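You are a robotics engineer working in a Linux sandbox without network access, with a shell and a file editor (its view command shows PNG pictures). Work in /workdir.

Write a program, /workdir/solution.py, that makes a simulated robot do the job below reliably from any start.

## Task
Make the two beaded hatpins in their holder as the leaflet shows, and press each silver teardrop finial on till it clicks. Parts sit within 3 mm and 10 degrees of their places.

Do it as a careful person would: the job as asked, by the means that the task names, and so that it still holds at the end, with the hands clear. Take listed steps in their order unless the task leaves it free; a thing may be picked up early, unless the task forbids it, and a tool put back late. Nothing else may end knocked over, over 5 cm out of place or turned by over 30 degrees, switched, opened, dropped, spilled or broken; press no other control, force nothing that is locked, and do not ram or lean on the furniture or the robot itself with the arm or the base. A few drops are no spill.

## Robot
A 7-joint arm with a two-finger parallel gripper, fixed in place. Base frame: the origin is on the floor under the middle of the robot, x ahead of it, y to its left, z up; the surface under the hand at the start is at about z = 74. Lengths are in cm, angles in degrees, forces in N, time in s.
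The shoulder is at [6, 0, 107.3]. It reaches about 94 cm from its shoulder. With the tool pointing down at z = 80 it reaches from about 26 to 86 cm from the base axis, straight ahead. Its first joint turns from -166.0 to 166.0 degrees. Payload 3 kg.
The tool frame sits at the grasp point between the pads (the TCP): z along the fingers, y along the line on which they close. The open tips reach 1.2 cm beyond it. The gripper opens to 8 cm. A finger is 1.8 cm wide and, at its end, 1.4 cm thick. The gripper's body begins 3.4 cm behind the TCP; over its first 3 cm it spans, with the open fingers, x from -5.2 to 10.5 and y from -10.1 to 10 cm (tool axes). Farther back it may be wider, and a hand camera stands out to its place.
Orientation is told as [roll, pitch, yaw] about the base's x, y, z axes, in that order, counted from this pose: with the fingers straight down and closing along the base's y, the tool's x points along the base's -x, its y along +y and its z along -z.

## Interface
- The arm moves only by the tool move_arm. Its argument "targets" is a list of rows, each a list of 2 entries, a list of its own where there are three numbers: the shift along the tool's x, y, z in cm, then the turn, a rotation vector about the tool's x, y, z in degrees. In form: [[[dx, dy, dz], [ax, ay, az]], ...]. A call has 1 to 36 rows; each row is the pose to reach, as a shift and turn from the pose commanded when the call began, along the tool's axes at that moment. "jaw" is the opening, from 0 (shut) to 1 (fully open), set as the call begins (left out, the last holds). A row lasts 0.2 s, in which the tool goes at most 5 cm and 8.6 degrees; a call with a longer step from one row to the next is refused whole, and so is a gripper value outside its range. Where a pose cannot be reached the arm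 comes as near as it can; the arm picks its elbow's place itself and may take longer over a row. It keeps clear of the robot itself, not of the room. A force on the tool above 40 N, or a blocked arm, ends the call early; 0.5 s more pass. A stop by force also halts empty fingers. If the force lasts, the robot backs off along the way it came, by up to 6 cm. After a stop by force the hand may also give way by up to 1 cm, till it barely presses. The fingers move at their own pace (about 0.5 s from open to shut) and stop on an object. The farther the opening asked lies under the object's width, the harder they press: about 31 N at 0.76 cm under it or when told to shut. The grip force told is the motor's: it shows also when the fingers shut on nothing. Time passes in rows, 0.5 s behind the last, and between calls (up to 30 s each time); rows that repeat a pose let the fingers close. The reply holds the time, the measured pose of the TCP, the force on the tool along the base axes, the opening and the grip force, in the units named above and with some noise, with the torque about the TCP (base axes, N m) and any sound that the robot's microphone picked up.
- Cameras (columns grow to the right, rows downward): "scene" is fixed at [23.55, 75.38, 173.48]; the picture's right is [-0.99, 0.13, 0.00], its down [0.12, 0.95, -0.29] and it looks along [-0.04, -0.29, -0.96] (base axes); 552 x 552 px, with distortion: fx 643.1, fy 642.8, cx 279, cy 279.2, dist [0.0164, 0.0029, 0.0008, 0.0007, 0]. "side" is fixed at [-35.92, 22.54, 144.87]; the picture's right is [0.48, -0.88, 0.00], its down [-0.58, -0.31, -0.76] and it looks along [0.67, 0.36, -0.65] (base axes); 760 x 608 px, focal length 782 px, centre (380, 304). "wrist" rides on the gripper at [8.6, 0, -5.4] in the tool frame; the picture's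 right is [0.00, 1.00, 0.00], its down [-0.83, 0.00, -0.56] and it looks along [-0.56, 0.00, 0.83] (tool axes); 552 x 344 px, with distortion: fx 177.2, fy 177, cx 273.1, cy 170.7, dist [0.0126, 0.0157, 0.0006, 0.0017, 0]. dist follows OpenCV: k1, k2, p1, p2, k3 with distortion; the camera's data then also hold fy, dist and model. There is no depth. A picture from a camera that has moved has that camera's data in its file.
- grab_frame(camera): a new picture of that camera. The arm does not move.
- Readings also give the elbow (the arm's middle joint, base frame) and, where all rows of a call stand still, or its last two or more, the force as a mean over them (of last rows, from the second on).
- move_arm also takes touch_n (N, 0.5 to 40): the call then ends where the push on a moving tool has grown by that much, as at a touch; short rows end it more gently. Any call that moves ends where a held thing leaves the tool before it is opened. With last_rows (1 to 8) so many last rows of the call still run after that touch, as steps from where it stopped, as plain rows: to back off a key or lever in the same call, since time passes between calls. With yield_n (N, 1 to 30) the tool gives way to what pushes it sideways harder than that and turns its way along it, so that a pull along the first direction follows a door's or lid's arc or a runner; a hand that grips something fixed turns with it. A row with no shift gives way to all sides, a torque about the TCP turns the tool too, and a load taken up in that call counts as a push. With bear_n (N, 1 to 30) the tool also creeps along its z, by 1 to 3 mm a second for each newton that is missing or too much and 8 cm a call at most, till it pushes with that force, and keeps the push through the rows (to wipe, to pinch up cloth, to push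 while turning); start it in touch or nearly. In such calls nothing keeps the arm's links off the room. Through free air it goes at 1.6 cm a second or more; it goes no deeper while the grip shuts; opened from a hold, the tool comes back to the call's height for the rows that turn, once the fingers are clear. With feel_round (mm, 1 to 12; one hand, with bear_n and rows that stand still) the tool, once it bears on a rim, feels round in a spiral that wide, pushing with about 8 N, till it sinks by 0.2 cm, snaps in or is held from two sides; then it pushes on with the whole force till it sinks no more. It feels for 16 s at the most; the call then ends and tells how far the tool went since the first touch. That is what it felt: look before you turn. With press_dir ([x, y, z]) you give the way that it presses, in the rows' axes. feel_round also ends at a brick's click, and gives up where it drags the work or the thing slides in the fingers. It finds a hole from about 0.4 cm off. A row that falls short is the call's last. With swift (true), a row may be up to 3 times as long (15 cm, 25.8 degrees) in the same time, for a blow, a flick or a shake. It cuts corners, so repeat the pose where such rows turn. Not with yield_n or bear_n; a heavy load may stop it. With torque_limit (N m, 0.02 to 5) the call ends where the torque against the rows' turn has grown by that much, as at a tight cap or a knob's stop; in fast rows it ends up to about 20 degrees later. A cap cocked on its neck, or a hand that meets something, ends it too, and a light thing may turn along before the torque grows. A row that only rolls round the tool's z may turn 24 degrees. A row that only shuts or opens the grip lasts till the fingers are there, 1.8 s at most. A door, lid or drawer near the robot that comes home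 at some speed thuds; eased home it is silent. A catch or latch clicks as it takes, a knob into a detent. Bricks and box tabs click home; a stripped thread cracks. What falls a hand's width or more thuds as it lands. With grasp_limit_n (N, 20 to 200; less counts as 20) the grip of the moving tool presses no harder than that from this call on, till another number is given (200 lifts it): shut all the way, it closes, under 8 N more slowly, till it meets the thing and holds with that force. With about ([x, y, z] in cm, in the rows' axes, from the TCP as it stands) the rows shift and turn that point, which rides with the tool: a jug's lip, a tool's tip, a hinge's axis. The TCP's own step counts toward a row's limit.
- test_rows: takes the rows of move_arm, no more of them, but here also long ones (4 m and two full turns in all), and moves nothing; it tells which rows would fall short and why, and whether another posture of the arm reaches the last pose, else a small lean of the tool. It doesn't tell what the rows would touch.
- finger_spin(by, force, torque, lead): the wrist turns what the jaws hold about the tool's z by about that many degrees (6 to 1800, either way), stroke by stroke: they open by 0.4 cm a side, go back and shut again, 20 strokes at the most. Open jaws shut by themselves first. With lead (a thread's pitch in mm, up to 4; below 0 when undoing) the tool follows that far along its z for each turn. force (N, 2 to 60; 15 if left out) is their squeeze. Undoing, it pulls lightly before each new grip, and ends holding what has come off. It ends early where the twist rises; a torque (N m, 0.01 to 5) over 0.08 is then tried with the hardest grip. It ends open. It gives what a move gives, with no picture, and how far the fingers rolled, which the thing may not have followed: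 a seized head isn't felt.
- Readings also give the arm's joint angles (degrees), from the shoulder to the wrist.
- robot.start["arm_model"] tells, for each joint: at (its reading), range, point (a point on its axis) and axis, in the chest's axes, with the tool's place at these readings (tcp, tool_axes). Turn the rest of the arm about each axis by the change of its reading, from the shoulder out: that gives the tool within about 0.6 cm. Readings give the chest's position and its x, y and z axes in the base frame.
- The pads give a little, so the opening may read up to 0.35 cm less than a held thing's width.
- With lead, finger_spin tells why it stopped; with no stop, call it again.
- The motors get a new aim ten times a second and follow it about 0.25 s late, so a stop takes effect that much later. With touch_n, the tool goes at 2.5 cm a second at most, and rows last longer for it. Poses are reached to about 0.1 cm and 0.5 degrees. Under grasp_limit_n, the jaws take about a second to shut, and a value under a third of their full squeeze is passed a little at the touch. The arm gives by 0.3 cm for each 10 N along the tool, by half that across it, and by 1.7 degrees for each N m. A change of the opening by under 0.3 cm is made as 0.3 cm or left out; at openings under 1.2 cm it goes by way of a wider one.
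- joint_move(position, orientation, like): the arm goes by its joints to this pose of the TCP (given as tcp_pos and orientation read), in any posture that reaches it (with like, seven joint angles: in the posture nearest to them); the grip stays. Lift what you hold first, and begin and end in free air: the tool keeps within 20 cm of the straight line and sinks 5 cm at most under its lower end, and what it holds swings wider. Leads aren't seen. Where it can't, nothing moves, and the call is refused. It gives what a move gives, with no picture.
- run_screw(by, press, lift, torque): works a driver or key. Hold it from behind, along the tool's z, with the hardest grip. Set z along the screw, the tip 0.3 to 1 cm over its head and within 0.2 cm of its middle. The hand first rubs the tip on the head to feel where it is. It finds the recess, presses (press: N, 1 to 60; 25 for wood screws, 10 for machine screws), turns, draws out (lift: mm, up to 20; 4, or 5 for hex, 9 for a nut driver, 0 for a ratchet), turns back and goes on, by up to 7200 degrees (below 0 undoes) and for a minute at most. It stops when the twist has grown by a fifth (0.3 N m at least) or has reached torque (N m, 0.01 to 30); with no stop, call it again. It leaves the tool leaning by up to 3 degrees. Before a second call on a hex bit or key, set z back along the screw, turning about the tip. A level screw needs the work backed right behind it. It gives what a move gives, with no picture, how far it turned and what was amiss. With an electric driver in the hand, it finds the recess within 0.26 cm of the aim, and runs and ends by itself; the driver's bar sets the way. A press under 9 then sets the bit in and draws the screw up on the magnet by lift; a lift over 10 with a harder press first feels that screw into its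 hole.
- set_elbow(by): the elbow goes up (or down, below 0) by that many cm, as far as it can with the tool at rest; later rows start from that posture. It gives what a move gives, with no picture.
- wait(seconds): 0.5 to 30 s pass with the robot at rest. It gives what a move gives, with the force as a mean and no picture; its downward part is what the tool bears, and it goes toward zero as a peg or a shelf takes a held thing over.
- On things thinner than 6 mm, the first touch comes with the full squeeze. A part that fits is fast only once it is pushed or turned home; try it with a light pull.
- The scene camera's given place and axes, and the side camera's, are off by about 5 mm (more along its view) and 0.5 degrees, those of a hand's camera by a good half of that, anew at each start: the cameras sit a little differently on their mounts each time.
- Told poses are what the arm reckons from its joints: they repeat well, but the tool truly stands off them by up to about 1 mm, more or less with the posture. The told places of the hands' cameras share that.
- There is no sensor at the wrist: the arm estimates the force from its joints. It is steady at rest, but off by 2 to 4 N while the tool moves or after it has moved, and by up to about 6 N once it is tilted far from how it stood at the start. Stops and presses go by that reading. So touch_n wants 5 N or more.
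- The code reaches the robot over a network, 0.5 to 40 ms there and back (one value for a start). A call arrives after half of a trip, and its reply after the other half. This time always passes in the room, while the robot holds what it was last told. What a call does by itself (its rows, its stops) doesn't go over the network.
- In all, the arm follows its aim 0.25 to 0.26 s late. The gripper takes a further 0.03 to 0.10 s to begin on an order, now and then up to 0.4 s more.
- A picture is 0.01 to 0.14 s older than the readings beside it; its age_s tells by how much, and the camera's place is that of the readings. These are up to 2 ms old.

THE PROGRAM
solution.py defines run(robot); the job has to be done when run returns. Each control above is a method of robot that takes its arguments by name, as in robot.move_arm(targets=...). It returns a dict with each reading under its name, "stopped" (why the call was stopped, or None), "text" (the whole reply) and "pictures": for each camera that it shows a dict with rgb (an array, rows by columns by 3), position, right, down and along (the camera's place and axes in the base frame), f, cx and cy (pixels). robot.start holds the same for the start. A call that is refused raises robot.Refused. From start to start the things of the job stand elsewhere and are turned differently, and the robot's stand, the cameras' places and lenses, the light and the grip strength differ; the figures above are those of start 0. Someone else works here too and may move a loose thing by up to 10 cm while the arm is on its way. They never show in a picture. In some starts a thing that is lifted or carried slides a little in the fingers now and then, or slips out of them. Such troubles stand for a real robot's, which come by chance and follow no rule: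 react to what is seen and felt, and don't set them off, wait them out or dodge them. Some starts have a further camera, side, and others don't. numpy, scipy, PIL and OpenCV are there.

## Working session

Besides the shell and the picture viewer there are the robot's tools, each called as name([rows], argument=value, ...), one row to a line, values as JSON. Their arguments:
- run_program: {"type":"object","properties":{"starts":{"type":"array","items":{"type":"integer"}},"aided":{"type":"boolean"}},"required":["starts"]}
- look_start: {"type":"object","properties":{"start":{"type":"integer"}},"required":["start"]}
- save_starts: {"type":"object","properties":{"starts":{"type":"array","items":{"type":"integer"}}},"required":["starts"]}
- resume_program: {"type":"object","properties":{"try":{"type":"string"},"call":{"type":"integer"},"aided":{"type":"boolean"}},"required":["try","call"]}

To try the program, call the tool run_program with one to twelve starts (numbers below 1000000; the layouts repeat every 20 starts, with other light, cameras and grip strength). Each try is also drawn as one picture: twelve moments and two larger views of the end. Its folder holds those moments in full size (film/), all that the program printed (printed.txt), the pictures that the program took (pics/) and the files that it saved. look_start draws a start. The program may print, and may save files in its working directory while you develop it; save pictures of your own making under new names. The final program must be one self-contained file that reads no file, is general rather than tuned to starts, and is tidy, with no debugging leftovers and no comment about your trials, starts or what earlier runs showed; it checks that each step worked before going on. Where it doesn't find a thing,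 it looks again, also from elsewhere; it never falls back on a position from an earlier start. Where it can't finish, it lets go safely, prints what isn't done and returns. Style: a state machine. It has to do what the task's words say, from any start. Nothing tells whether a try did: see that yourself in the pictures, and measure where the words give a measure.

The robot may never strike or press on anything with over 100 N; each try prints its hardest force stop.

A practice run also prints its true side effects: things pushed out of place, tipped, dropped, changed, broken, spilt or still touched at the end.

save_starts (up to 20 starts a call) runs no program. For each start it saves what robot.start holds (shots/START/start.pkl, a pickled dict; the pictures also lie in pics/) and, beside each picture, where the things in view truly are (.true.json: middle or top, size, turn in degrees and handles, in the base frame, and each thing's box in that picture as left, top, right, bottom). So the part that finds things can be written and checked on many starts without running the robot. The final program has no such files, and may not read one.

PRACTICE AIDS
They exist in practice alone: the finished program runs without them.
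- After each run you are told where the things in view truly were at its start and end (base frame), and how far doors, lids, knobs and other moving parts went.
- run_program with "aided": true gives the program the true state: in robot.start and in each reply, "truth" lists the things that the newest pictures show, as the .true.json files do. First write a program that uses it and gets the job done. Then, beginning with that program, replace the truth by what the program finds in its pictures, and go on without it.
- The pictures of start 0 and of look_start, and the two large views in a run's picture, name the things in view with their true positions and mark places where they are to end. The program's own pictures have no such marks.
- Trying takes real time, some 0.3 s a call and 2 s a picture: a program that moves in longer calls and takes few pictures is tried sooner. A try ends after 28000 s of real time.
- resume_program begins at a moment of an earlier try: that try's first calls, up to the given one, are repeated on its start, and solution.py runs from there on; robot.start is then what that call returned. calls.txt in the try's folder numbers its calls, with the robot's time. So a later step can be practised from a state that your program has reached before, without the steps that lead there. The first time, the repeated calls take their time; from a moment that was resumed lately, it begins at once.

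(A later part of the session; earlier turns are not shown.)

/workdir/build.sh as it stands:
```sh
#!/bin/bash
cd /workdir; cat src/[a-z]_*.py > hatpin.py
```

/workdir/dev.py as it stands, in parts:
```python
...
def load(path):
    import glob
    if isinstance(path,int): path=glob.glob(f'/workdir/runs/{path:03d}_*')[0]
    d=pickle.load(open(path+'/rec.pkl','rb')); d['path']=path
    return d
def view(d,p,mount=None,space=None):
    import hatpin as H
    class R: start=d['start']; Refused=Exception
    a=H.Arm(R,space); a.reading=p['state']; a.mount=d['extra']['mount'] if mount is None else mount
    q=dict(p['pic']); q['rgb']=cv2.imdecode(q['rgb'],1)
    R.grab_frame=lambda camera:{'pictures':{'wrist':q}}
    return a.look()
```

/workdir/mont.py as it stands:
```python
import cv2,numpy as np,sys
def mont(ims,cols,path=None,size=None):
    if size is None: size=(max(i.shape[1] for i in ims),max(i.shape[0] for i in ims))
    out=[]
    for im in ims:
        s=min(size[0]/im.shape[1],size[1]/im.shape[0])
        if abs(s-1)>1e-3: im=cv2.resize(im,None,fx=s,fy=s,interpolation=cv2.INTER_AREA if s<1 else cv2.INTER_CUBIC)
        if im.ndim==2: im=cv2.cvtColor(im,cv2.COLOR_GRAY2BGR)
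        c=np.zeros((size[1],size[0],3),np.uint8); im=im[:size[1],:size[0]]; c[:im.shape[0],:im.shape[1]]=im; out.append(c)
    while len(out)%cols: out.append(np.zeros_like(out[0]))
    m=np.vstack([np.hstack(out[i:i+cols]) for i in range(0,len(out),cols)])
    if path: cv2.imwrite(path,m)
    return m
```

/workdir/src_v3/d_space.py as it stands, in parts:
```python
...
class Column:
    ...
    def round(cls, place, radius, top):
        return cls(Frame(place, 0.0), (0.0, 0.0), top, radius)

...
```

run_program(starts=[21,26,24,28,43,52,45,47], aided=true)

```text
start 21: the program ran to its end; ended at 1338 s after 797 calls; force stops 0; side effects: none; picture: runs/052_start21/film.png
truly, at the start (base frame, cm): hatpin middle [47.3, 57.6, 80.8], turned 99.0 degrees; fluted bead middle [28.6, 41.5, 74.4], turned -2.0 degrees; faceted bead middle [3.2, 70.8, 75.0], turned 65.0 degrees; glass pearl middle [23.8, 37.0, 74.7], turned -114.0 degrees; barrel bead middle [24.8, 62.1, 74.8], turned -67.0 degrees; hatpin middle [52.8, 58.5, 80.8], turned 99.0 degrees; barrel bead middle [35.9, 35.8, 74.8], turned 141.0 degrees; fluted bead middle [15.7, 37.3, 74.4], turned -177.0 degrees; faceted bead middle [41.6, 41.0, 75.0], turned -37.0 degrees; glass pearl middle [30.7, 61.9, 74.7], turned -136.0 degrees; teardrop finial middle [52.6, 48.0, 75.4], turned -173.0 degrees; teardrop finial middle [41.0, 59.5, 74.6], turned 14.0 degrees; acorn nut middle [-3.7, 45.2, 75.7], turned 90.0 degrees; acorn nut middle [-7.3, 48.3, 75.7], turned 90.0 degrees; spare green bead middle [4.5, 51.5, 75.8], turned 90.0 degrees; bluebell charm middle [-5.5, 54.7, 75.4], turned 0.0 degrees
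truly, at the end (base frame, cm): hatpin middle [33.1, 53.5, 81.4], turned -6.0 degrees; fluted bead middle [33.1, 53.5, 82.5], turned -27.0 degrees; faceted bead middle [25.9, 53.5, 82.4], turned 146.0 degrees; glass pearl middle [33.0, 53.5, 85.7], turned -84.0 degrees; barrel bead middle [25.9, 53.5, 85.6], turned -46.0 degrees; hatpin middle [25.9, 53.5, 81.4], turned 127.0 degrees; barrel bead middle [33.1, 53.4, 81.3], turned -176.0 degrees; fluted bead middle [25.9, 53.5, 80.9], turned -20.0 degrees; faceted bead middle [33.1, 53.4, 84.0], turned 5.0 degrees; glass pearl middle [25.9, 53.5, 84.1], turned -102.0 degrees; teardrop finial middle [33.1, 53.5, 87.4], turned -69.0 degrees; teardrop finial middle [25.9, 53.5, 87.4], turned 150.0 degrees; hatpin holder middle [29.5, 53.5, 76.8], turned 0.0 degrees; hatpin leaflet middle [29.6, 75.9, 87.3], turned 0.0 degrees; pin board middle [50.5, 54.9, 75.8], turned 10.0 degrees; bead board middle [9.5, 52.0, 74.6], turned 0.0 degrees
(dropped glass pearl at [ 18. -17.  12.] )
Trouble: the part slipped out of the fingers.
(dropped hatpin at [ 0. -0. 18.] )
Trouble: the part slipped out of the fingers.
Trouble: the hatpin is not in its place on the left hatpin.
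Trouble: the hatpin has gone from its place.
(dropped gold fluted bead at [-8.  0. 17.] )
Trouble: the part slipped out of the fingers.
Trouble: the gold fluted bead is not in its place on the left hatpin.
(dropped gold fluted bead at [ 0.  0. 18.] )
Trouble: the part slipped out of the fingers.
Trouble: the gold fluted bead is not in its place on the left hatpin.
Trouble: the glass pearl has gone from its place.
Both hatpins are made, and both finials have clicked.
cpu 168 pics 206

start 26: the program ran to its end; ended at 1058 s after 670 calls; force stops 0; side effects: none; picture: runs/052_start26/film.png
truly, at the start (base frame, cm): hatpin middle [42.9, 63.5, 80.8], turned 89.0 degrees; fluted bead middle [19.9, 67.3, 74.4], turned -14.0 degrees; faceted bead middle [12.7, 42.6, 75.0], turned -160.0 degrees; glass pearl middle [46.4, 41.9, 74.7], turned -124.0 degrees; barrel bead middle [-0.5, 53.4, 74.8], turned 64.0 degrees; hatpin middle [48.5, 63.4, 80.8], turned 89.0 degrees; barrel bead middle [28.2, 48.9, 74.8], turned 67.0 degrees; fluted bead middle [35.3, 66.6, 74.4], turned -168.0 degrees; faceted bead middle [6.2, 45.3, 75.0], turned 74.0 degrees; glass pearl middle [29.8, 42.1, 74.7], turned 143.0 degrees; teardrop finial middle [33.9, 44.3, 74.6], turned 35.0 degrees; teardrop finial middle [61.1, 48.4, 74.6], turned -52.0 degrees; hatpin holder middle [29.5, 58.5, 76.8], turned 0.0 degrees; pin board middle [45.8, 60.0, 75.8], turned -1.0 degrees; bead board middle [9.5, 57.0, 74.6], turned 0.0 degrees; hatpin leaflet middle [32.3, 80.5, 87.3], turned 0.0 degrees
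truly, at the end (base frame, cm): hatpin middle [25.9, 58.5, 81.4], turned 106.0 degrees; fluted bead middle [25.9, 58.5, 80.9], turned -27.0 degrees; faceted bead middle [25.8, 58.4, 82.4], turned -151.0 degrees; glass pearl middle [25.9, 58.4, 84.1], turned -83.0 degrees; barrel bead middle [25.9, 58.5, 85.6], turned 157.0 degrees; hatpin middle [33.1, 58.5, 81.4], turned 157.0 degrees; barrel bead middle [33.1, 58.5, 81.3], turned 83.0 degrees; fluted bead middle [33.1, 58.5, 82.5], turned 180.0 degrees; faceted bead middle [33.1, 58.5, 84.0], turned 90.0 degrees; glass pearl middle [33.1, 58.4, 85.7], turned 173.0 degrees; teardrop finial middle [25.9, 58.5, 87.4], turned -79.0 degrees; teardrop finial middle [33.1, 58.5, 87.4], turned -48.0 degrees; hatpin holder middle [29.5, 58.5, 76.8], turned 0.0 degrees; hatpin leaflet middle [32.3, 80.5, 87.3], turned 0.0 degrees; pin board middle [45.7, 60.0, 75.8], turned -1.0 degrees; bead board middle [9.5, 57.0, 74.6], turned 0.0 degrees
(dropped hatpin at [-4.  0. 16.] )
Trouble: the part slipped out of the fingers.
(dropped red faceted bead at [-17. -16.  18.] )
Trouble: the part slipped out of the fingers.
Trouble: the red faceted bead is not in its place on the left hatpin.
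(dropped purple faceted bead at [ 8. -0. 18.] )
Trouble: the part slipped out of the fingers.
Trouble: the purple faceted bead is not in its place on the right hatpin.
(dropped glass pearl at [ 4.  0. 15.] )
Trouble: the part slipped out of the fingers.
Both hatpins are made, and both finials have clicked.
cpu 95 pics 169

start 24: the program ran to its end; ended at 1807 s after 1070 calls; force stops 0; side effects: none; picture: runs/052_start24/film.png
truly, at the start (base frame, cm): hatpin middle [73.8, 23.8, 80.8], turned 47.0 degrees; fluted bead middle [53.1, 40.6, 74.4], turned 87.0 degrees; faceted bead middle [59.6, 40.1, 75.0], turned 40.0 degrees; glass pearl middle [48.4, 30.0, 74.7], turned 7.0 degrees; barrel bead middle [48.9, 21.4, 74.8], turned 42.0 degrees; hatpin middle [77.9, 19.9, 80.8], turned 47.0 degrees; barrel bead middle [36.4, 41.8, 75.6], turned -107.0 degrees; fluted bead middle [41.2, 41.9, 75.2], turned 25.0 degrees; faceted bead middle [50.4, 53.1, 75.0], turned -23.0 degrees; glass pearl middle [57.7, 43.7, 74.7], turned 62.0 degrees; teardrop finial middle [49.7, 44.7, 75.4], turned -143.0 degrees; teardrop finial middle [58.5, 17.8, 74.6], turned -166.0 degrees; hatpin holder middle [58.7, 31.1, 76.8], turned -45.0 degrees; bead board middle [41.7, 44.6, 74.6], turned -50.0 degrees; spare green bead middle [38.1, 48.1, 75.8], turned 40.0 degrees; pin board middle [73.6, 19.3, 75.8], turned -43.0 degrees
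truly, at the end (base frame, cm): hatpin middle [56.1, 33.7, 81.4], turned 81.0 degrees; fluted bead middle [61.3, 28.5, 82.5], turned -27.0 degrees; faceted bead middle [56.2, 33.7, 82.4], turned 59.0 degrees; glass pearl middle [56.2, 33.7, 84.1], turned 13.0 degrees; barrel bead middle [56.2, 33.7, 85.6], turned 59.0 degrees; hatpin middle [61.2, 28.6, 81.4], turned 52.0 degrees; barrel bead middle [61.2, 28.6, 81.3], turned 179.0 degrees; fluted bead middle [56.2, 33.6, 80.9], turned 22.0 degrees; faceted bead middle [61.2, 28.5, 84.0], turned -28.0 degrees; glass pearl middle [61.2, 28.6, 85.7], turned 68.0 degrees; teardrop finial middle [59.4, 31.5, 80.5], turned -136.0 degrees; teardrop finial middle [56.1, 33.7, 87.4], turned 175.0 degrees; hatpin holder middle [58.7, 31.1, 76.8], turned -45.0 degrees; hatpin leaflet middle [74.7, 46.8, 87.3], turned -45.0 degrees; pin board middle [73.6, 19.6, 75.8], turned -44.0 degrees; bead board middle [41.7, 44.6, 74.6], turned -50.0 degrees
(dropped hatpin at [16.  5. 18.] )
Trouble: the part slipped out of the fingers.
Trouble: the hatpin is not in its place on the left hatpin.
(dropped gold fluted bead at [-11.   3.  18.] )
Trouble: the part slipped out of the fingers.
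Trouble: the gold fluted bead is not in its place on the right hatpin.
(dropped purple faceted bead at [ 4.  0. 15.] )
Trouble: the part slipped out of the fingers.
(dropped silver finial at [ 0.  0. 19.] )
Trouble: the part slipped out of the fingers.
Trouble: the silver finial is not in its place on the left hatpin.
Trouble: no silver finial is to be seen.
Trouble: no silver finial is to be seen.
Trouble: the fingers cannot get at the silver finial.
Trouble: no silver finial is to be seen.
Trouble: no silver finial is to be seen.
Trouble: no silver finial is to be seen.
Trouble: no silver finial is to be seen.
Trouble: the fingers cannot get at the silver finial.
Trouble: no silver finial is to be seen.
Trouble: no silver finial is to be seen.
Trouble: no silver finial is to be seen.
Trouble: no silver finial is to be seen.
Not done: silver finial of the right hatpin
cpu 327 pics 334

start 28: the program ran to its end; ended at 1139 s after 734 calls; force stops 0; side effects: none; picture: runs/052_start28/film.png
truly, at the start (base frame, cm): hatpin middle [44.8, 69.1, 80.8], turned 72.0 degrees; fluted bead middle [0.5, 56.3, 75.2], turned -74.0 degrees; faceted bead middle [-2.7, 80.1, 75.0], turned -66.0 degrees; glass pearl middle [16.0, 44.4, 74.7], turned 154.0 degrees; barrel bead middle [10.4, 73.1, 74.8], turned 73.0 degrees; hatpin middle [50.2, 67.4, 80.8], turned 72.0 degrees; barrel bead middle [21.8, 70.3, 74.8], turned 124.0 degrees; fluted bead middle [-5.1, 66.0, 74.4], turned 117.0 degrees; faceted bead middle [2.5, 50.5, 75.0], turned 65.0 degrees; glass pearl middle [17.2, 49.8, 74.7], turned 167.0 degrees; teardrop finial middle [16.0, 74.0, 74.6], turned 82.0 degrees; teardrop finial middle [22.6, 44.4, 74.6], turned 49.0 degrees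; hatpin holder middle [24.5, 63.5, 76.8], turned 0.0 degrees; bead board middle [4.5, 62.0, 74.6], turned 0.0 degrees; acorn nut middle [-8.7, 49.0, 75.7], turned 90.0 degrees; spare green bead middle [-0.5, 61.5, 75.8], turned 90.0 degrees
truly, at the end (base frame, cm): hatpin middle [20.9, 63.5, 81.4], turned 114.0 degrees; fluted bead middle [28.1, 63.5, 82.5], turned 2.0 degrees; faceted bead middle [20.9, 63.5, 82.4], turned 142.0 degrees; glass pearl middle [20.9, 63.4, 84.1], turned 160.0 degrees; barrel bead middle [20.9, 63.4, 85.6], turned 71.0 degrees; hatpin middle [28.0, 63.5, 81.4], turned 105.0 degrees; barrel bead middle [28.0, 63.5, 81.3], turned 123.0 degrees; fluted bead middle [20.9, 63.5, 80.9], turned 24.0 degrees; faceted bead middle [28.1, 63.6, 84.0], turned 65.0 degrees; glass pearl middle [28.1, 63.6, 85.7], turned 18.0 degrees; teardrop finial middle [20.9, 63.5, 87.4], turned -61.0 degrees; teardrop finial middle [28.0, 63.5, 87.4], turned -51.0 degrees; hatpin holder middle [24.5, 63.5, 76.8], turned 0.0 degrees; hatpin leaflet middle [24.8, 86.7, 87.3], turned 1.0 degrees; pin board middle [46.5, 65.1, 75.8], turned -17.0 degrees; bead board middle [4.5, 62.0, 74.6], turned 0.0 degrees
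(dropped hatpin at [-4. -0. 16.] )
Trouble: the part slipped out of the fingers.
(dropped glass pearl at [-4.  0. 15.] )
Trouble: the part slipped out of the fingers.
(dropped purple faceted bead at [ 4. -0. 15.] )
Trouble: the part slipped out of the fingers.
(dropped glass pearl at [ 8. -0. 18.] )
Trouble: the part slipped out of the fingers.
Trouble: the glass pearl is not in its place on the right hatpin.
Trouble: the glass pearl does not go into its place.
Both hatpins are made, and both finials have clicked.
cpu 85 pics 174

start 43: the program ran to its end; ended at 932 s after 606 calls; force stops 0; side effects: none; picture: runs/052_start43/film.png
truly, at the start (base frame, cm): hatpin middle [37.7, 64.2, 80.8], turned 86.0 degrees; fluted bead middle [13.4, 59.2, 74.4], turned 151.0 degrees; faceted bead middle [17.9, 59.9, 75.0], turned 25.0 degrees; glass pearl middle [27.9, 76.3, 74.7], turned 76.0 degrees; barrel bead middle [-8.2, 71.7, 74.8], turned 92.0 degrees; hatpin middle [43.3, 63.8, 80.8], turned 86.0 degrees; barrel bead middle [18.7, 55.2, 74.8], turned -22.0 degrees; fluted bead middle [-1.6, 61.7, 75.2], turned -51.0 degrees; faceted bead middle [4.9, 71.2, 75.0], turned -47.0 degrees; glass pearl middle [20.5, 51.6, 74.7], turned -157.0 degrees; teardrop finial middle [40.2, 72.0, 74.6], turned 5.0 degrees; teardrop finial middle [33.8, 71.9, 74.6], turned 74.0 degrees; pin board middle [40.4, 60.6, 75.8], turned -4.0 degrees
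truly, at the end (base frame, cm): hatpin middle [15.9, 68.5, 81.4], turned 142.0 degrees; fluted bead middle [15.9, 68.4, 80.9], turned 153.0 degrees; faceted bead middle [15.9, 68.5, 82.4], turned 27.0 degrees; glass pearl middle [23.0, 68.4, 85.7], turned 75.0 degrees; barrel bead middle [15.9, 68.5, 85.6], turned 22.0 degrees; hatpin middle [23.1, 68.5, 81.4], turned 100.0 degrees; barrel bead middle [23.0, 68.5, 81.3], turned 9.0 degrees; fluted bead middle [23.0, 68.5, 82.5], turned -126.0 degrees; faceted bead middle [23.0, 68.5, 84.0], turned -67.0 degrees; glass pearl middle [15.9, 68.5, 84.1], turned -135.0 degrees; teardrop finial middle [23.1, 68.5, 87.4], turned -95.0 degrees; teardrop finial middle [15.9, 68.5, 87.4], turned -139.0 degrees; hatpin holder middle [19.5, 68.5, 76.8], turned 0.0 degrees; hatpin leaflet middle [25.3, 91.8, 87.3], turned 0.0 degrees; pin board middle [40.3, 60.5, 75.8], turned -4.0 degrees; bead board middle [0.0, 56.6, 74.6], turned -2.0 degrees
(dropped hatpin at [-4.  0. 16.] )
Trouble: the part slipped out of the fingers.
(dropped teal barrel bead at [ 3.  0. 15.] )
Trouble: the part slipped out of the fingers.
(dropped red faceted bead at [-4. -0. 17.] )
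Trouble: the part slipped out of the fingers.
(dropped glass pearl at [  1. -17.  18.] )
Trouble: the part slipped out of the fingers.
Trouble: the glass pearl is not in its place on the left hatpin.
Both hatpins are made, and both finials have clicked.
cpu 76 pics 144

start 52: the program ran to its end; ended at 1186 s after 584 calls; force stops 0; side effects: none; picture: runs/052_start52/film.png
truly, at the start (base frame, cm): hatpin middle [39.3, 62.3, 80.8], turned 97.0 degrees; fluted bead middle [7.0, 70.1, 75.2], turned 124.0 degrees; faceted bead middle [-1.0, 74.8, 75.0], turned -96.0 degrees; glass pearl middle [14.0, 44.0, 74.7], turned 66.0 degrees; barrel bead middle [19.7, 42.9, 74.8], turned 79.0 degrees; hatpin middle [44.9, 63.0, 80.8], turned 97.0 degrees; barrel bead middle [13.9, 53.8, 74.8], turned -105.0 degrees; fluted bead middle [-4.1, 48.9, 74.4], turned 62.0 degrees; faceted bead middle [18.5, 46.5, 75.0], turned 92.0 degrees; glass pearl middle [28.2, 54.7, 74.7], turned 179.0 degrees; teardrop finial middle [30.6, 69.7, 74.6], turned -38.0 degrees; teardrop finial middle [17.6, 51.7, 74.6], turned -176.0 degrees; acorn nut middle [-8.7, 49.0, 75.7], turned 90.0 degrees; acorn nut middle [-8.7, 55.2, 75.7], turned 90.0 degrees; acorn nut middle [-12.3, 52.1, 75.7], turned 90.0 degrees; acorn nut middle [-12.3, 58.3, 75.7], turned 90.0 degrees
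truly, at the end (base frame, cm): hatpin middle [12.8, 58.4, 74.4], turned -4.0 degrees; fluted bead middle [7.0, 70.1, 75.2], turned 124.0 degrees; faceted bead middle [-1.0, 74.8, 75.0], turned -96.0 degrees; glass pearl middle [14.0, 44.0, 74.7], turned 66.0 degrees; barrel bead middle [19.7, 42.9, 74.8], turned 79.0 degrees; hatpin middle [20.9, 63.5, 81.4], turned 162.0 degrees; barrel bead middle [13.9, 53.8, 74.8], turned -105.0 degrees; fluted bead middle [-4.1, 48.9, 74.4], turned 62.0 degrees; faceted bead middle [18.5, 46.5, 75.0], turned 92.0 degrees; glass pearl middle [28.2, 54.7, 74.7], turned 179.0 degrees; teardrop finial middle [28.3, 47.1, 74.6], turned -14.0 degrees; teardrop finial middle [17.6, 51.7, 74.6], turned -176.0 degrees; hatpin holder middle [24.5, 63.5, 76.8], turned 0.0 degrees; hatpin leaflet middle [33.7, 83.1, 87.3], turned -3.0 degrees; bead board middle [4.5, 62.0, 74.6], turned 0.0 degrees; spare green bead middle [-0.5, 61.5, 75.8], turned 90.0 degrees
(dropped hatpin at [-8. -0. 17.] )
Trouble: the part slipped out of the fingers.
Trouble: the hatpin is not in its place on the left hatpin.
Trouble: the hatpin has gone from its place.
Trouble: the hatpin has gone from its place.
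Trouble: the fingers cannot get at the hatpin.
Trouble: the fingers cannot get at the hatpin.
Trouble: the fingers cannot get at the hatpin.
Trouble: the fingers met something beside the hatpin.
Trouble: the fingers met something beside the silver finial.
Trouble: the fingers met something beside the hatpin.
Trouble: the fingers cannot get at the hatpin.
Trouble: the fingers cannot get at the hatpin.
Trouble: no hatpin is to be seen.
Trouble: no hatpin is to be seen.
Trouble: the fingers cannot get at the hatpin.
Not done: hatpin of the right hatpin, gold fluted bead of the left hatpin, teal barrel bead of the right hatpin, red faceted bead of the left hatpin, gold fluted bead of the right hatpin, glass pearl of the left hatpin, purple faceted bead of the right hatpin, black barrel bead of the left hatpin, glass pearl of the right hatpin, silver finial of the left hatpin, silver finial of the right hatpin
cpu 423 pics 205

start 45: the program ran to its end; ended at 1131 s after 703 calls; force stops 0; side effects: none; picture: runs/052_start45/film.png
truly, at the start (base frame, cm): hatpin middle [52.0, 18.7, 80.8], turned 58.0 degrees; fluted bead middle [21.6, 50.4, 74.4], turned 104.0 degrees; faceted bead middle [49.7, 44.5, 75.0], turned -134.0 degrees; glass pearl middle [36.1, 48.0, 75.5], turned 112.0 degrees; barrel bead middle [36.3, 35.6, 74.8], turned 70.0 degrees; hatpin middle [56.8, 15.8, 80.8], turned 58.0 degrees; barrel bead middle [30.0, 34.2, 74.8], turned 95.0 degrees; fluted bead middle [38.3, 19.0, 74.4], turned 0.0 degrees; faceted bead middle [41.6, 55.9, 75.0], turned 144.0 degrees; glass pearl middle [18.0, 35.7, 74.7], turned 21.0 degrees; teardrop finial middle [61.5, 10.4, 74.6], turned 157.0 degrees; teardrop finial middle [54.5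, 20.1, 75.4], turned 169.0 degrees; pin board middle [52.7, 14.3, 75.8], turned -32.0 degrees; hatpin holder middle [48.1, 34.6, 76.8], turned -45.0 degrees
truly, at the end (base frame, cm): hatpin middle [45.5, 37.2, 81.4], turned -19.0 degrees; fluted bead middle [50.5, 32.1, 82.5], turned 34.0 degrees; faceted bead middle [45.5, 37.2, 82.4], turned -121.0 degrees; glass pearl middle [50.6, 32.1, 85.7], turned 92.0 degrees; barrel bead middle [45.6, 37.2, 85.6], turned 67.0 degrees; hatpin middle [50.6, 32.1, 81.4], turned 49.0 degrees; barrel bead middle [50.5, 32.1, 81.3], turned 115.0 degrees; fluted bead middle [45.5, 37.1, 80.9], turned 17.0 degrees; faceted bead middle [50.6, 32.1, 84.0], turned 158.0 degrees; glass pearl middle [45.6, 37.2, 84.1], turned -1.0 degrees; teardrop finial middle [50.6, 32.1, 87.4], turned -152.0 degrees; teardrop finial middle [45.5, 37.2, 87.4], turned -34.0 degrees; hatpin holder middle [48.1, 34.6, 76.8], turned -45.0 degrees; hatpin leaflet middle [69.6, 43.4, 87.3], turned -44.0 degrees; pin board middle [52.6, 14.3, 75.8], turned -32.0 degrees; bead board middle [32.9, 47.7, 74.6], turned -45.0 degrees
(dropped hatpin at [ 0.  0. 18.] )
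Trouble: the part slipped out of the fingers.
Trouble: the hatpin is not in its place on the left hatpin.
Trouble: the hatpin has gone from its place.
(dropped teal barrel bead at [ 4. -0. 15.] )
Trouble: the part slipped out of the fingers.
(dropped glass pearl at [ 4.  0. 15.] )
Trouble: the part slipped out of the fingers.
Both hatpins are made, and both finials have clicked.
cpu 105 pics 165

start 47: the program ran to its end; ended at 1298 s after 814 calls; force stops 0; side effects: none; picture: runs/052_start47/film.png
truly, at the start (base frame, cm): hatpin middle [44.7, 68.5, 80.8], turned 82.0 degrees; fluted bead middle [12.4, 78.1, 74.4], turned 28.0 degrees; faceted bead middle [26.0, 76.7, 75.0], turned -11.0 degrees; glass pearl middle [30.5, 57.3, 74.7], turned 54.0 degrees; barrel bead middle [22.0, 78.1, 74.8], turned 32.0 degrees; hatpin middle [50.2, 67.7, 80.8], turned 82.0 degrees; barrel bead middle [17.2, 78.6, 74.8], turned -160.0 degrees; fluted bead middle [-0.7, 72.3, 74.4], turned -32.0 degrees; faceted bead middle [2.0, 78.6, 75.0], turned 146.0 degrees; glass pearl middle [34.1, 51.6, 74.7], turned -156.0 degrees; teardrop finial middle [49.4, 76.9, 74.6], turned -6.0 degrees; teardrop finial middle [48.1, 73.3, 74.6], turned 101.0 degrees
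truly, at the end (base frame, cm): hatpin middle [25.9, 68.5, 81.4], turned 48.0 degrees; fluted bead middle [33.1, 68.5, 82.5], turned 24.0 degrees; faceted bead middle [25.9, 68.5, 82.4], turned -14.0 degrees; glass pearl middle [33.1, 68.5, 85.7], turned 74.0 degrees; barrel bead middle [25.9, 68.5, 85.6], turned 42.0 degrees; hatpin middle [33.1, 68.5, 81.4], turned 120.0 degrees; barrel bead middle [33.2, 68.5, 81.3], turned -134.0 degrees; fluted bead middle [25.9, 68.5, 80.9], turned -70.0 degrees; faceted bead middle [33.1, 68.5, 84.0], turned 56.0 degrees; glass pearl middle [25.9, 68.5, 84.1], turned -125.0 degrees; teardrop finial middle [25.9, 68.5, 87.4], turned -50.0 degrees; teardrop finial middle [33.1, 68.5, 87.4], turned 133.0 degrees; hatpin holder middle [29.5, 68.5, 76.8], turned 0.0 degrees; hatpin leaflet middle [30.8, 91.4, 87.3], turned -1.0 degrees; pin board middle [46.4, 61.1, 75.8], turned -8.0 degrees; bead board middle [9.5, 67.0, 74.6], turned 0.0 degrees
(dropped hatpin at [ 0. -0. 18.] )
Trouble: the part slipped out of the fingers.
Trouble: the hatpin is not in its place on the left hatpin.
Trouble: the hatpin has gone from its place.
(dropped gold fluted bead at [ 0. -1. 18.] )
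Trouble: the part slipped out of the fingers.
Trouble: the gold fluted bead is not in its place on the left hatpin.
(dropped red faceted bead at [ -4. -17.  18.] )
Trouble: the part slipped out of the fingers.
Trouble: the red faceted bead is not in its place on the left hatpin.
(dropped silver finial at [ -6. -16.  17.] )
Trouble: the part slipped out of the fingers.
Both hatpins are made, and both finials have clicked.
cpu 157 pics 205
```

```bash
cd /workdir; cp hatpin_v9.py solution.py
```

```text
(no output)
```

```bash
cd /workdir; md5sum solution.py hatpin_v9.py; python3 an.py 052_start52 | cut -c1-200 | tail -n +6; cat > t44.py <<'E'
import dev,sys,numpy as np,cv2,hatpin as H
from mont import mont
d=dev.load('runs/'+sys.argv[1]); ev=d['extra']['ev']; ims=[]
for i in map(int,sys.argv[2].split(',')):
    e=ev[i]; f=e['part'] and e['part']['fit']; print(i,e['state'],f and {k:np.round(v,2) for k,v in f.items()})
    for p in [p for p in d['pics'] if p['tag']==i][:int(sys.argv[3])]:
        v=dev.view(d,p); im=v.picture['rgb'][...,::-1].copy(); cv2.putText(im,f"{i}:{p['n']}",(5,20),0,.7,(0,255,255),2)
        ims.append(im)
mont(ims,3,'v/m.png')
E
```

```text
612ebbfe311cb7a6fc6a13438c13cb24  solution.py
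612ebbfe311cb7a6fc6a13438c13cb24  hatpin_v9.py
5 put_down hatpin n54 p0 78.34:-0 75.39:0 75.39:0 77.31:-1 
6 clear hatpin n62 p0  
7 choose_part hatpin n62 p3 sc 0.24 ld inf lean 1/2 err [-0.03  0.02  0.05] y50 t5 p6 g[-0.48  4.77]  
8 pick_up hatpin n73 p0 open 0.23 held [-0.46  0.    4.78] 
9 aim hatpin n80 p1  the part slipped out of the fingers
10 recover hatpin n87 p0  
11 verify hatpin n87 p2  the hatpin is not in its place on the left hatpin
12 recover hatpin n93 p0  
13 survey hatpin n93 p6  
14 clear hatpin n106 p3  
15 clear hatpin n113 p0  
16 choose_part hatpin n113 p3  the hatpin has gone from its place
17 recover hatpin n123 p0  
18 survey hatpin n123 p6  
19 clear hatpin n136 p0  
20 choose_part hatpin n136 p6 sc 0.38 ld inf lean 1/2 err [-0.07  0.03  0.05] y20 t5 p6 g[-0.44  4.78]  
21 pick_up hatpin n151 p0 open 0.23 held [-0.39 -0.    4.75] 
22 aim hatpin n158 p2 meas [0. 0. 0.] a0.0,-0.0 true [-0.12 -0.02 -0.  ] tl 0 pin -0.05 [-0.28 -0.12] 
23 put_in hatpin n164 p1 84.85:4 84.65:1 
24 verify hatpin n172 p2  
25 clear hatpin n178 p3  
26 clear hatpin n186 p0  
27 choose_part hatpin n186 p3  the hatpin has gone from its place
28 recover hatpin n194 p0  
29 survey hatpin n194 p6  
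30 clear hatpin n207 p0  
31 choose_part hatpin n207 p3  
32 make_room hatpin n215 p0  the fingers cannot get at the hatpin
33 recover hatpin n215 p0  
34 survey hatpin n215 p6  
35 clear hatpin n228 p0  
36 choose_part hatpin n228 p6  
37 make_room hatpin n244 p0  the fingers cannot get at the hatpin
38 recover hatpin n244 p0  
39 survey hatpin n244 p6  
40 clear hatpin n258 p0  
41 choose_part hatpin n258 p6  
42 make_room hatpin n275 p0  the fingers cannot get at the hatpin
43 recover hatpin n275 p0  
44 survey hatpin n275 p6  
45 clear hatpin n289 p0  
46 choose_part hatpin n289 p5 sc 0.19 ld 0.03 lean 87/93 err [-33.66  -6.88   0.19] y-179 t0 p-87 g[3.   0.78] MOVE 
47 pick_up hatpin n301 p1 open 1.32 held [-0.39 -0.    4.75] the fingers met something beside the hatpin
48 recover hatpin n310 p0  
49 survey hatpin n312 p6  
50 clear hatpin n325 p5  
51 pick_up hatpin n342 p1 open 2.77 held [-0.39 -0.    4.75] the fingers met something beside the silver finial
52 recover hatpin n351 p0  
53 survey hatpin n353 p6  
54 clear hatpin n367 p0  
55 choose_part hatpin n367 p5 sc 0.18 ld 0.00 lean 84/93 err [-33.68  -7.01   0.27] y-179 t0 p-84 g[2.99 0.77] MOVE 
56 pick_up hatpin n380 p1 open 1.35 held [-0.39 -0.    4.75] the fingers met something beside the hatpin
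57 recover hatpin n390 p0  
58 survey hatpin n392 p6  
59 clear hatpin n406 p0  
60 choose_part hatpin n406 p9  
61 make_room hatpin n432 p0  the fingers cannot get at the hatpin
62 recover hatpin n432 p0  
63 survey hatpin n432 p6  
64 clear hatpin n446 p0  
65 choose_part hatpin n446 p9  
66 make_room hatpin n469 p0  the fingers cannot get at the hatpin
67 recover hatpin n469 p0  
68 survey hatpin n469 p6  
69 clear hatpin n482 p0  
70 choose_part hatpin n482 p9  no hatpin is to be seen
71 recover hatpin n504 p0  
72 survey hatpin n504 p6  
73 clear hatpin n517 p5  
74 clear hatpin n535 p0  
75 choose_part hatpin n535 p6  no hatpin is to be seen
76 recover hatpin n549 p0  
77 survey hatpin n549 p6  
78 clear hatpin n562 p0  
79 choose_part hatpin n562 p6  
80 make_room hatpin n577 p0  the fingers cannot get at the hatpin
81 give_up hatpin n577 p2  
```

```bash
cd /workdir; python3 an.py 052_start24 | cut -c1-200 | tail -n 62
```

```text
90 pick_up silver n537 p1 open 1.1 held [0.32 0.   0.89] 
91 aim silver n547 p0  the part slipped out of the fingers
92 recover silver n554 p0  
93 verify silver n554 p2  the silver finial is not in its place on the left hatpin
94 recover silver n564 p0  
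95 survey silver n564 p6  
96 clear silver n576 p0  
97 choose_part silver n576 p3 sc 0.47 ld 0.18 lean 90/90 err [ 0.02  0.05 -0.02] y22 t0 p90 g[-0.28  0.72]  
98 pick_up silver n584 p1 open 1.12 held [-0.28  0.    0.66] 
99 aim silver n591 p2 meas [0. 0. 0.] a0.0,0.0 true [-0.   -0.05 -0.08] tl 2 pin 0.25 [-0.07  0.06] 
100 put_in silver n598 p1 87.42:2! 87.42:1 
101 verify silver n603 p2  
102 press silver n612 p0 91.21:0 92.62:1 89.74:3! 89.74:6 89.73:8 89.71:10 89.7:11 89.69:15 89.68:16 89.57:19snap 90.61:0 
103 clear silver n628 p0  
104 choose_part silver n628 p15  no silver finial is to be seen
105 recover silver n673 p0  
106 survey silver n673 p6  
107 clear silver n687 p0  
108 choose_part silver n687 p11  no silver finial is to be seen
109 recover silver n715 p0  
110 survey silver n715 p6  
111 clear silver n728 p0  
112 choose_part silver n728 p3  
113 make_room silver n738 p0  the fingers cannot get at the silver finial
114 recover silver n738 p0  
115 survey silver n738 p6  
116 clear silver n752 p0  
117 choose_part silver n752 p5  no silver finial is to be seen
118 recover silver n764 p0  
119 survey silver n764 p6  
120 clear silver n777 p0  
121 choose_part silver n777 p9  no silver finial is to be seen
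122 recover silver n797 p0  
123 survey silver n797 p6  
124 clear silver n810 p0  
125 choose_part silver n810 p9  no silver finial is to be seen
126 recover silver n833 p0  
127 survey silver n833 p6  
128 clear silver n847 p0  
129 choose_part silver n847 p13  no silver finial is to be seen
130 recover silver n885 p0  
131 survey silver n885 p6  
132 clear silver n899 p0  
133 choose_part silver n899 p6  
134 make_room silver n915 p0  the fingers cannot get at the silver finial
135 recover silver n915 p0  
136 survey silver n915 p6  
137 clear silver n929 p0  
138 choose_part silver n929 p3  no silver finial is to be seen
139 recover silver n935 p0  
140 survey silver n935 p6  
141 clear silver n948 p0  
142 choose_part silver n948 p9  no silver finial is to be seen
143 recover silver n975 p0  
144 survey silver n975 p6  
145 clear silver n988 p0  
146 choose_part silver n988 p8  no silver finial is to be seen
147 recover silver n1012 p0  
148 survey silver n1012 p6  
149 clear silver n1027 p0  
150 choose_part silver n1027 p11  no silver finial is to be seen
151 give_up silver n1059 p4  
```

```bash
cd /workdir; ./build.sh; cp hatpin.py solution.py; cp hatpin.py hatpin_v10.py; cp -r src src_v10; md5sum solution.py; awk 'length>120' solution.py | wc -l
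```

```text
0b3b25fa1d6a67e5eb3d0f266fe9a3ca  solution.py
0
```

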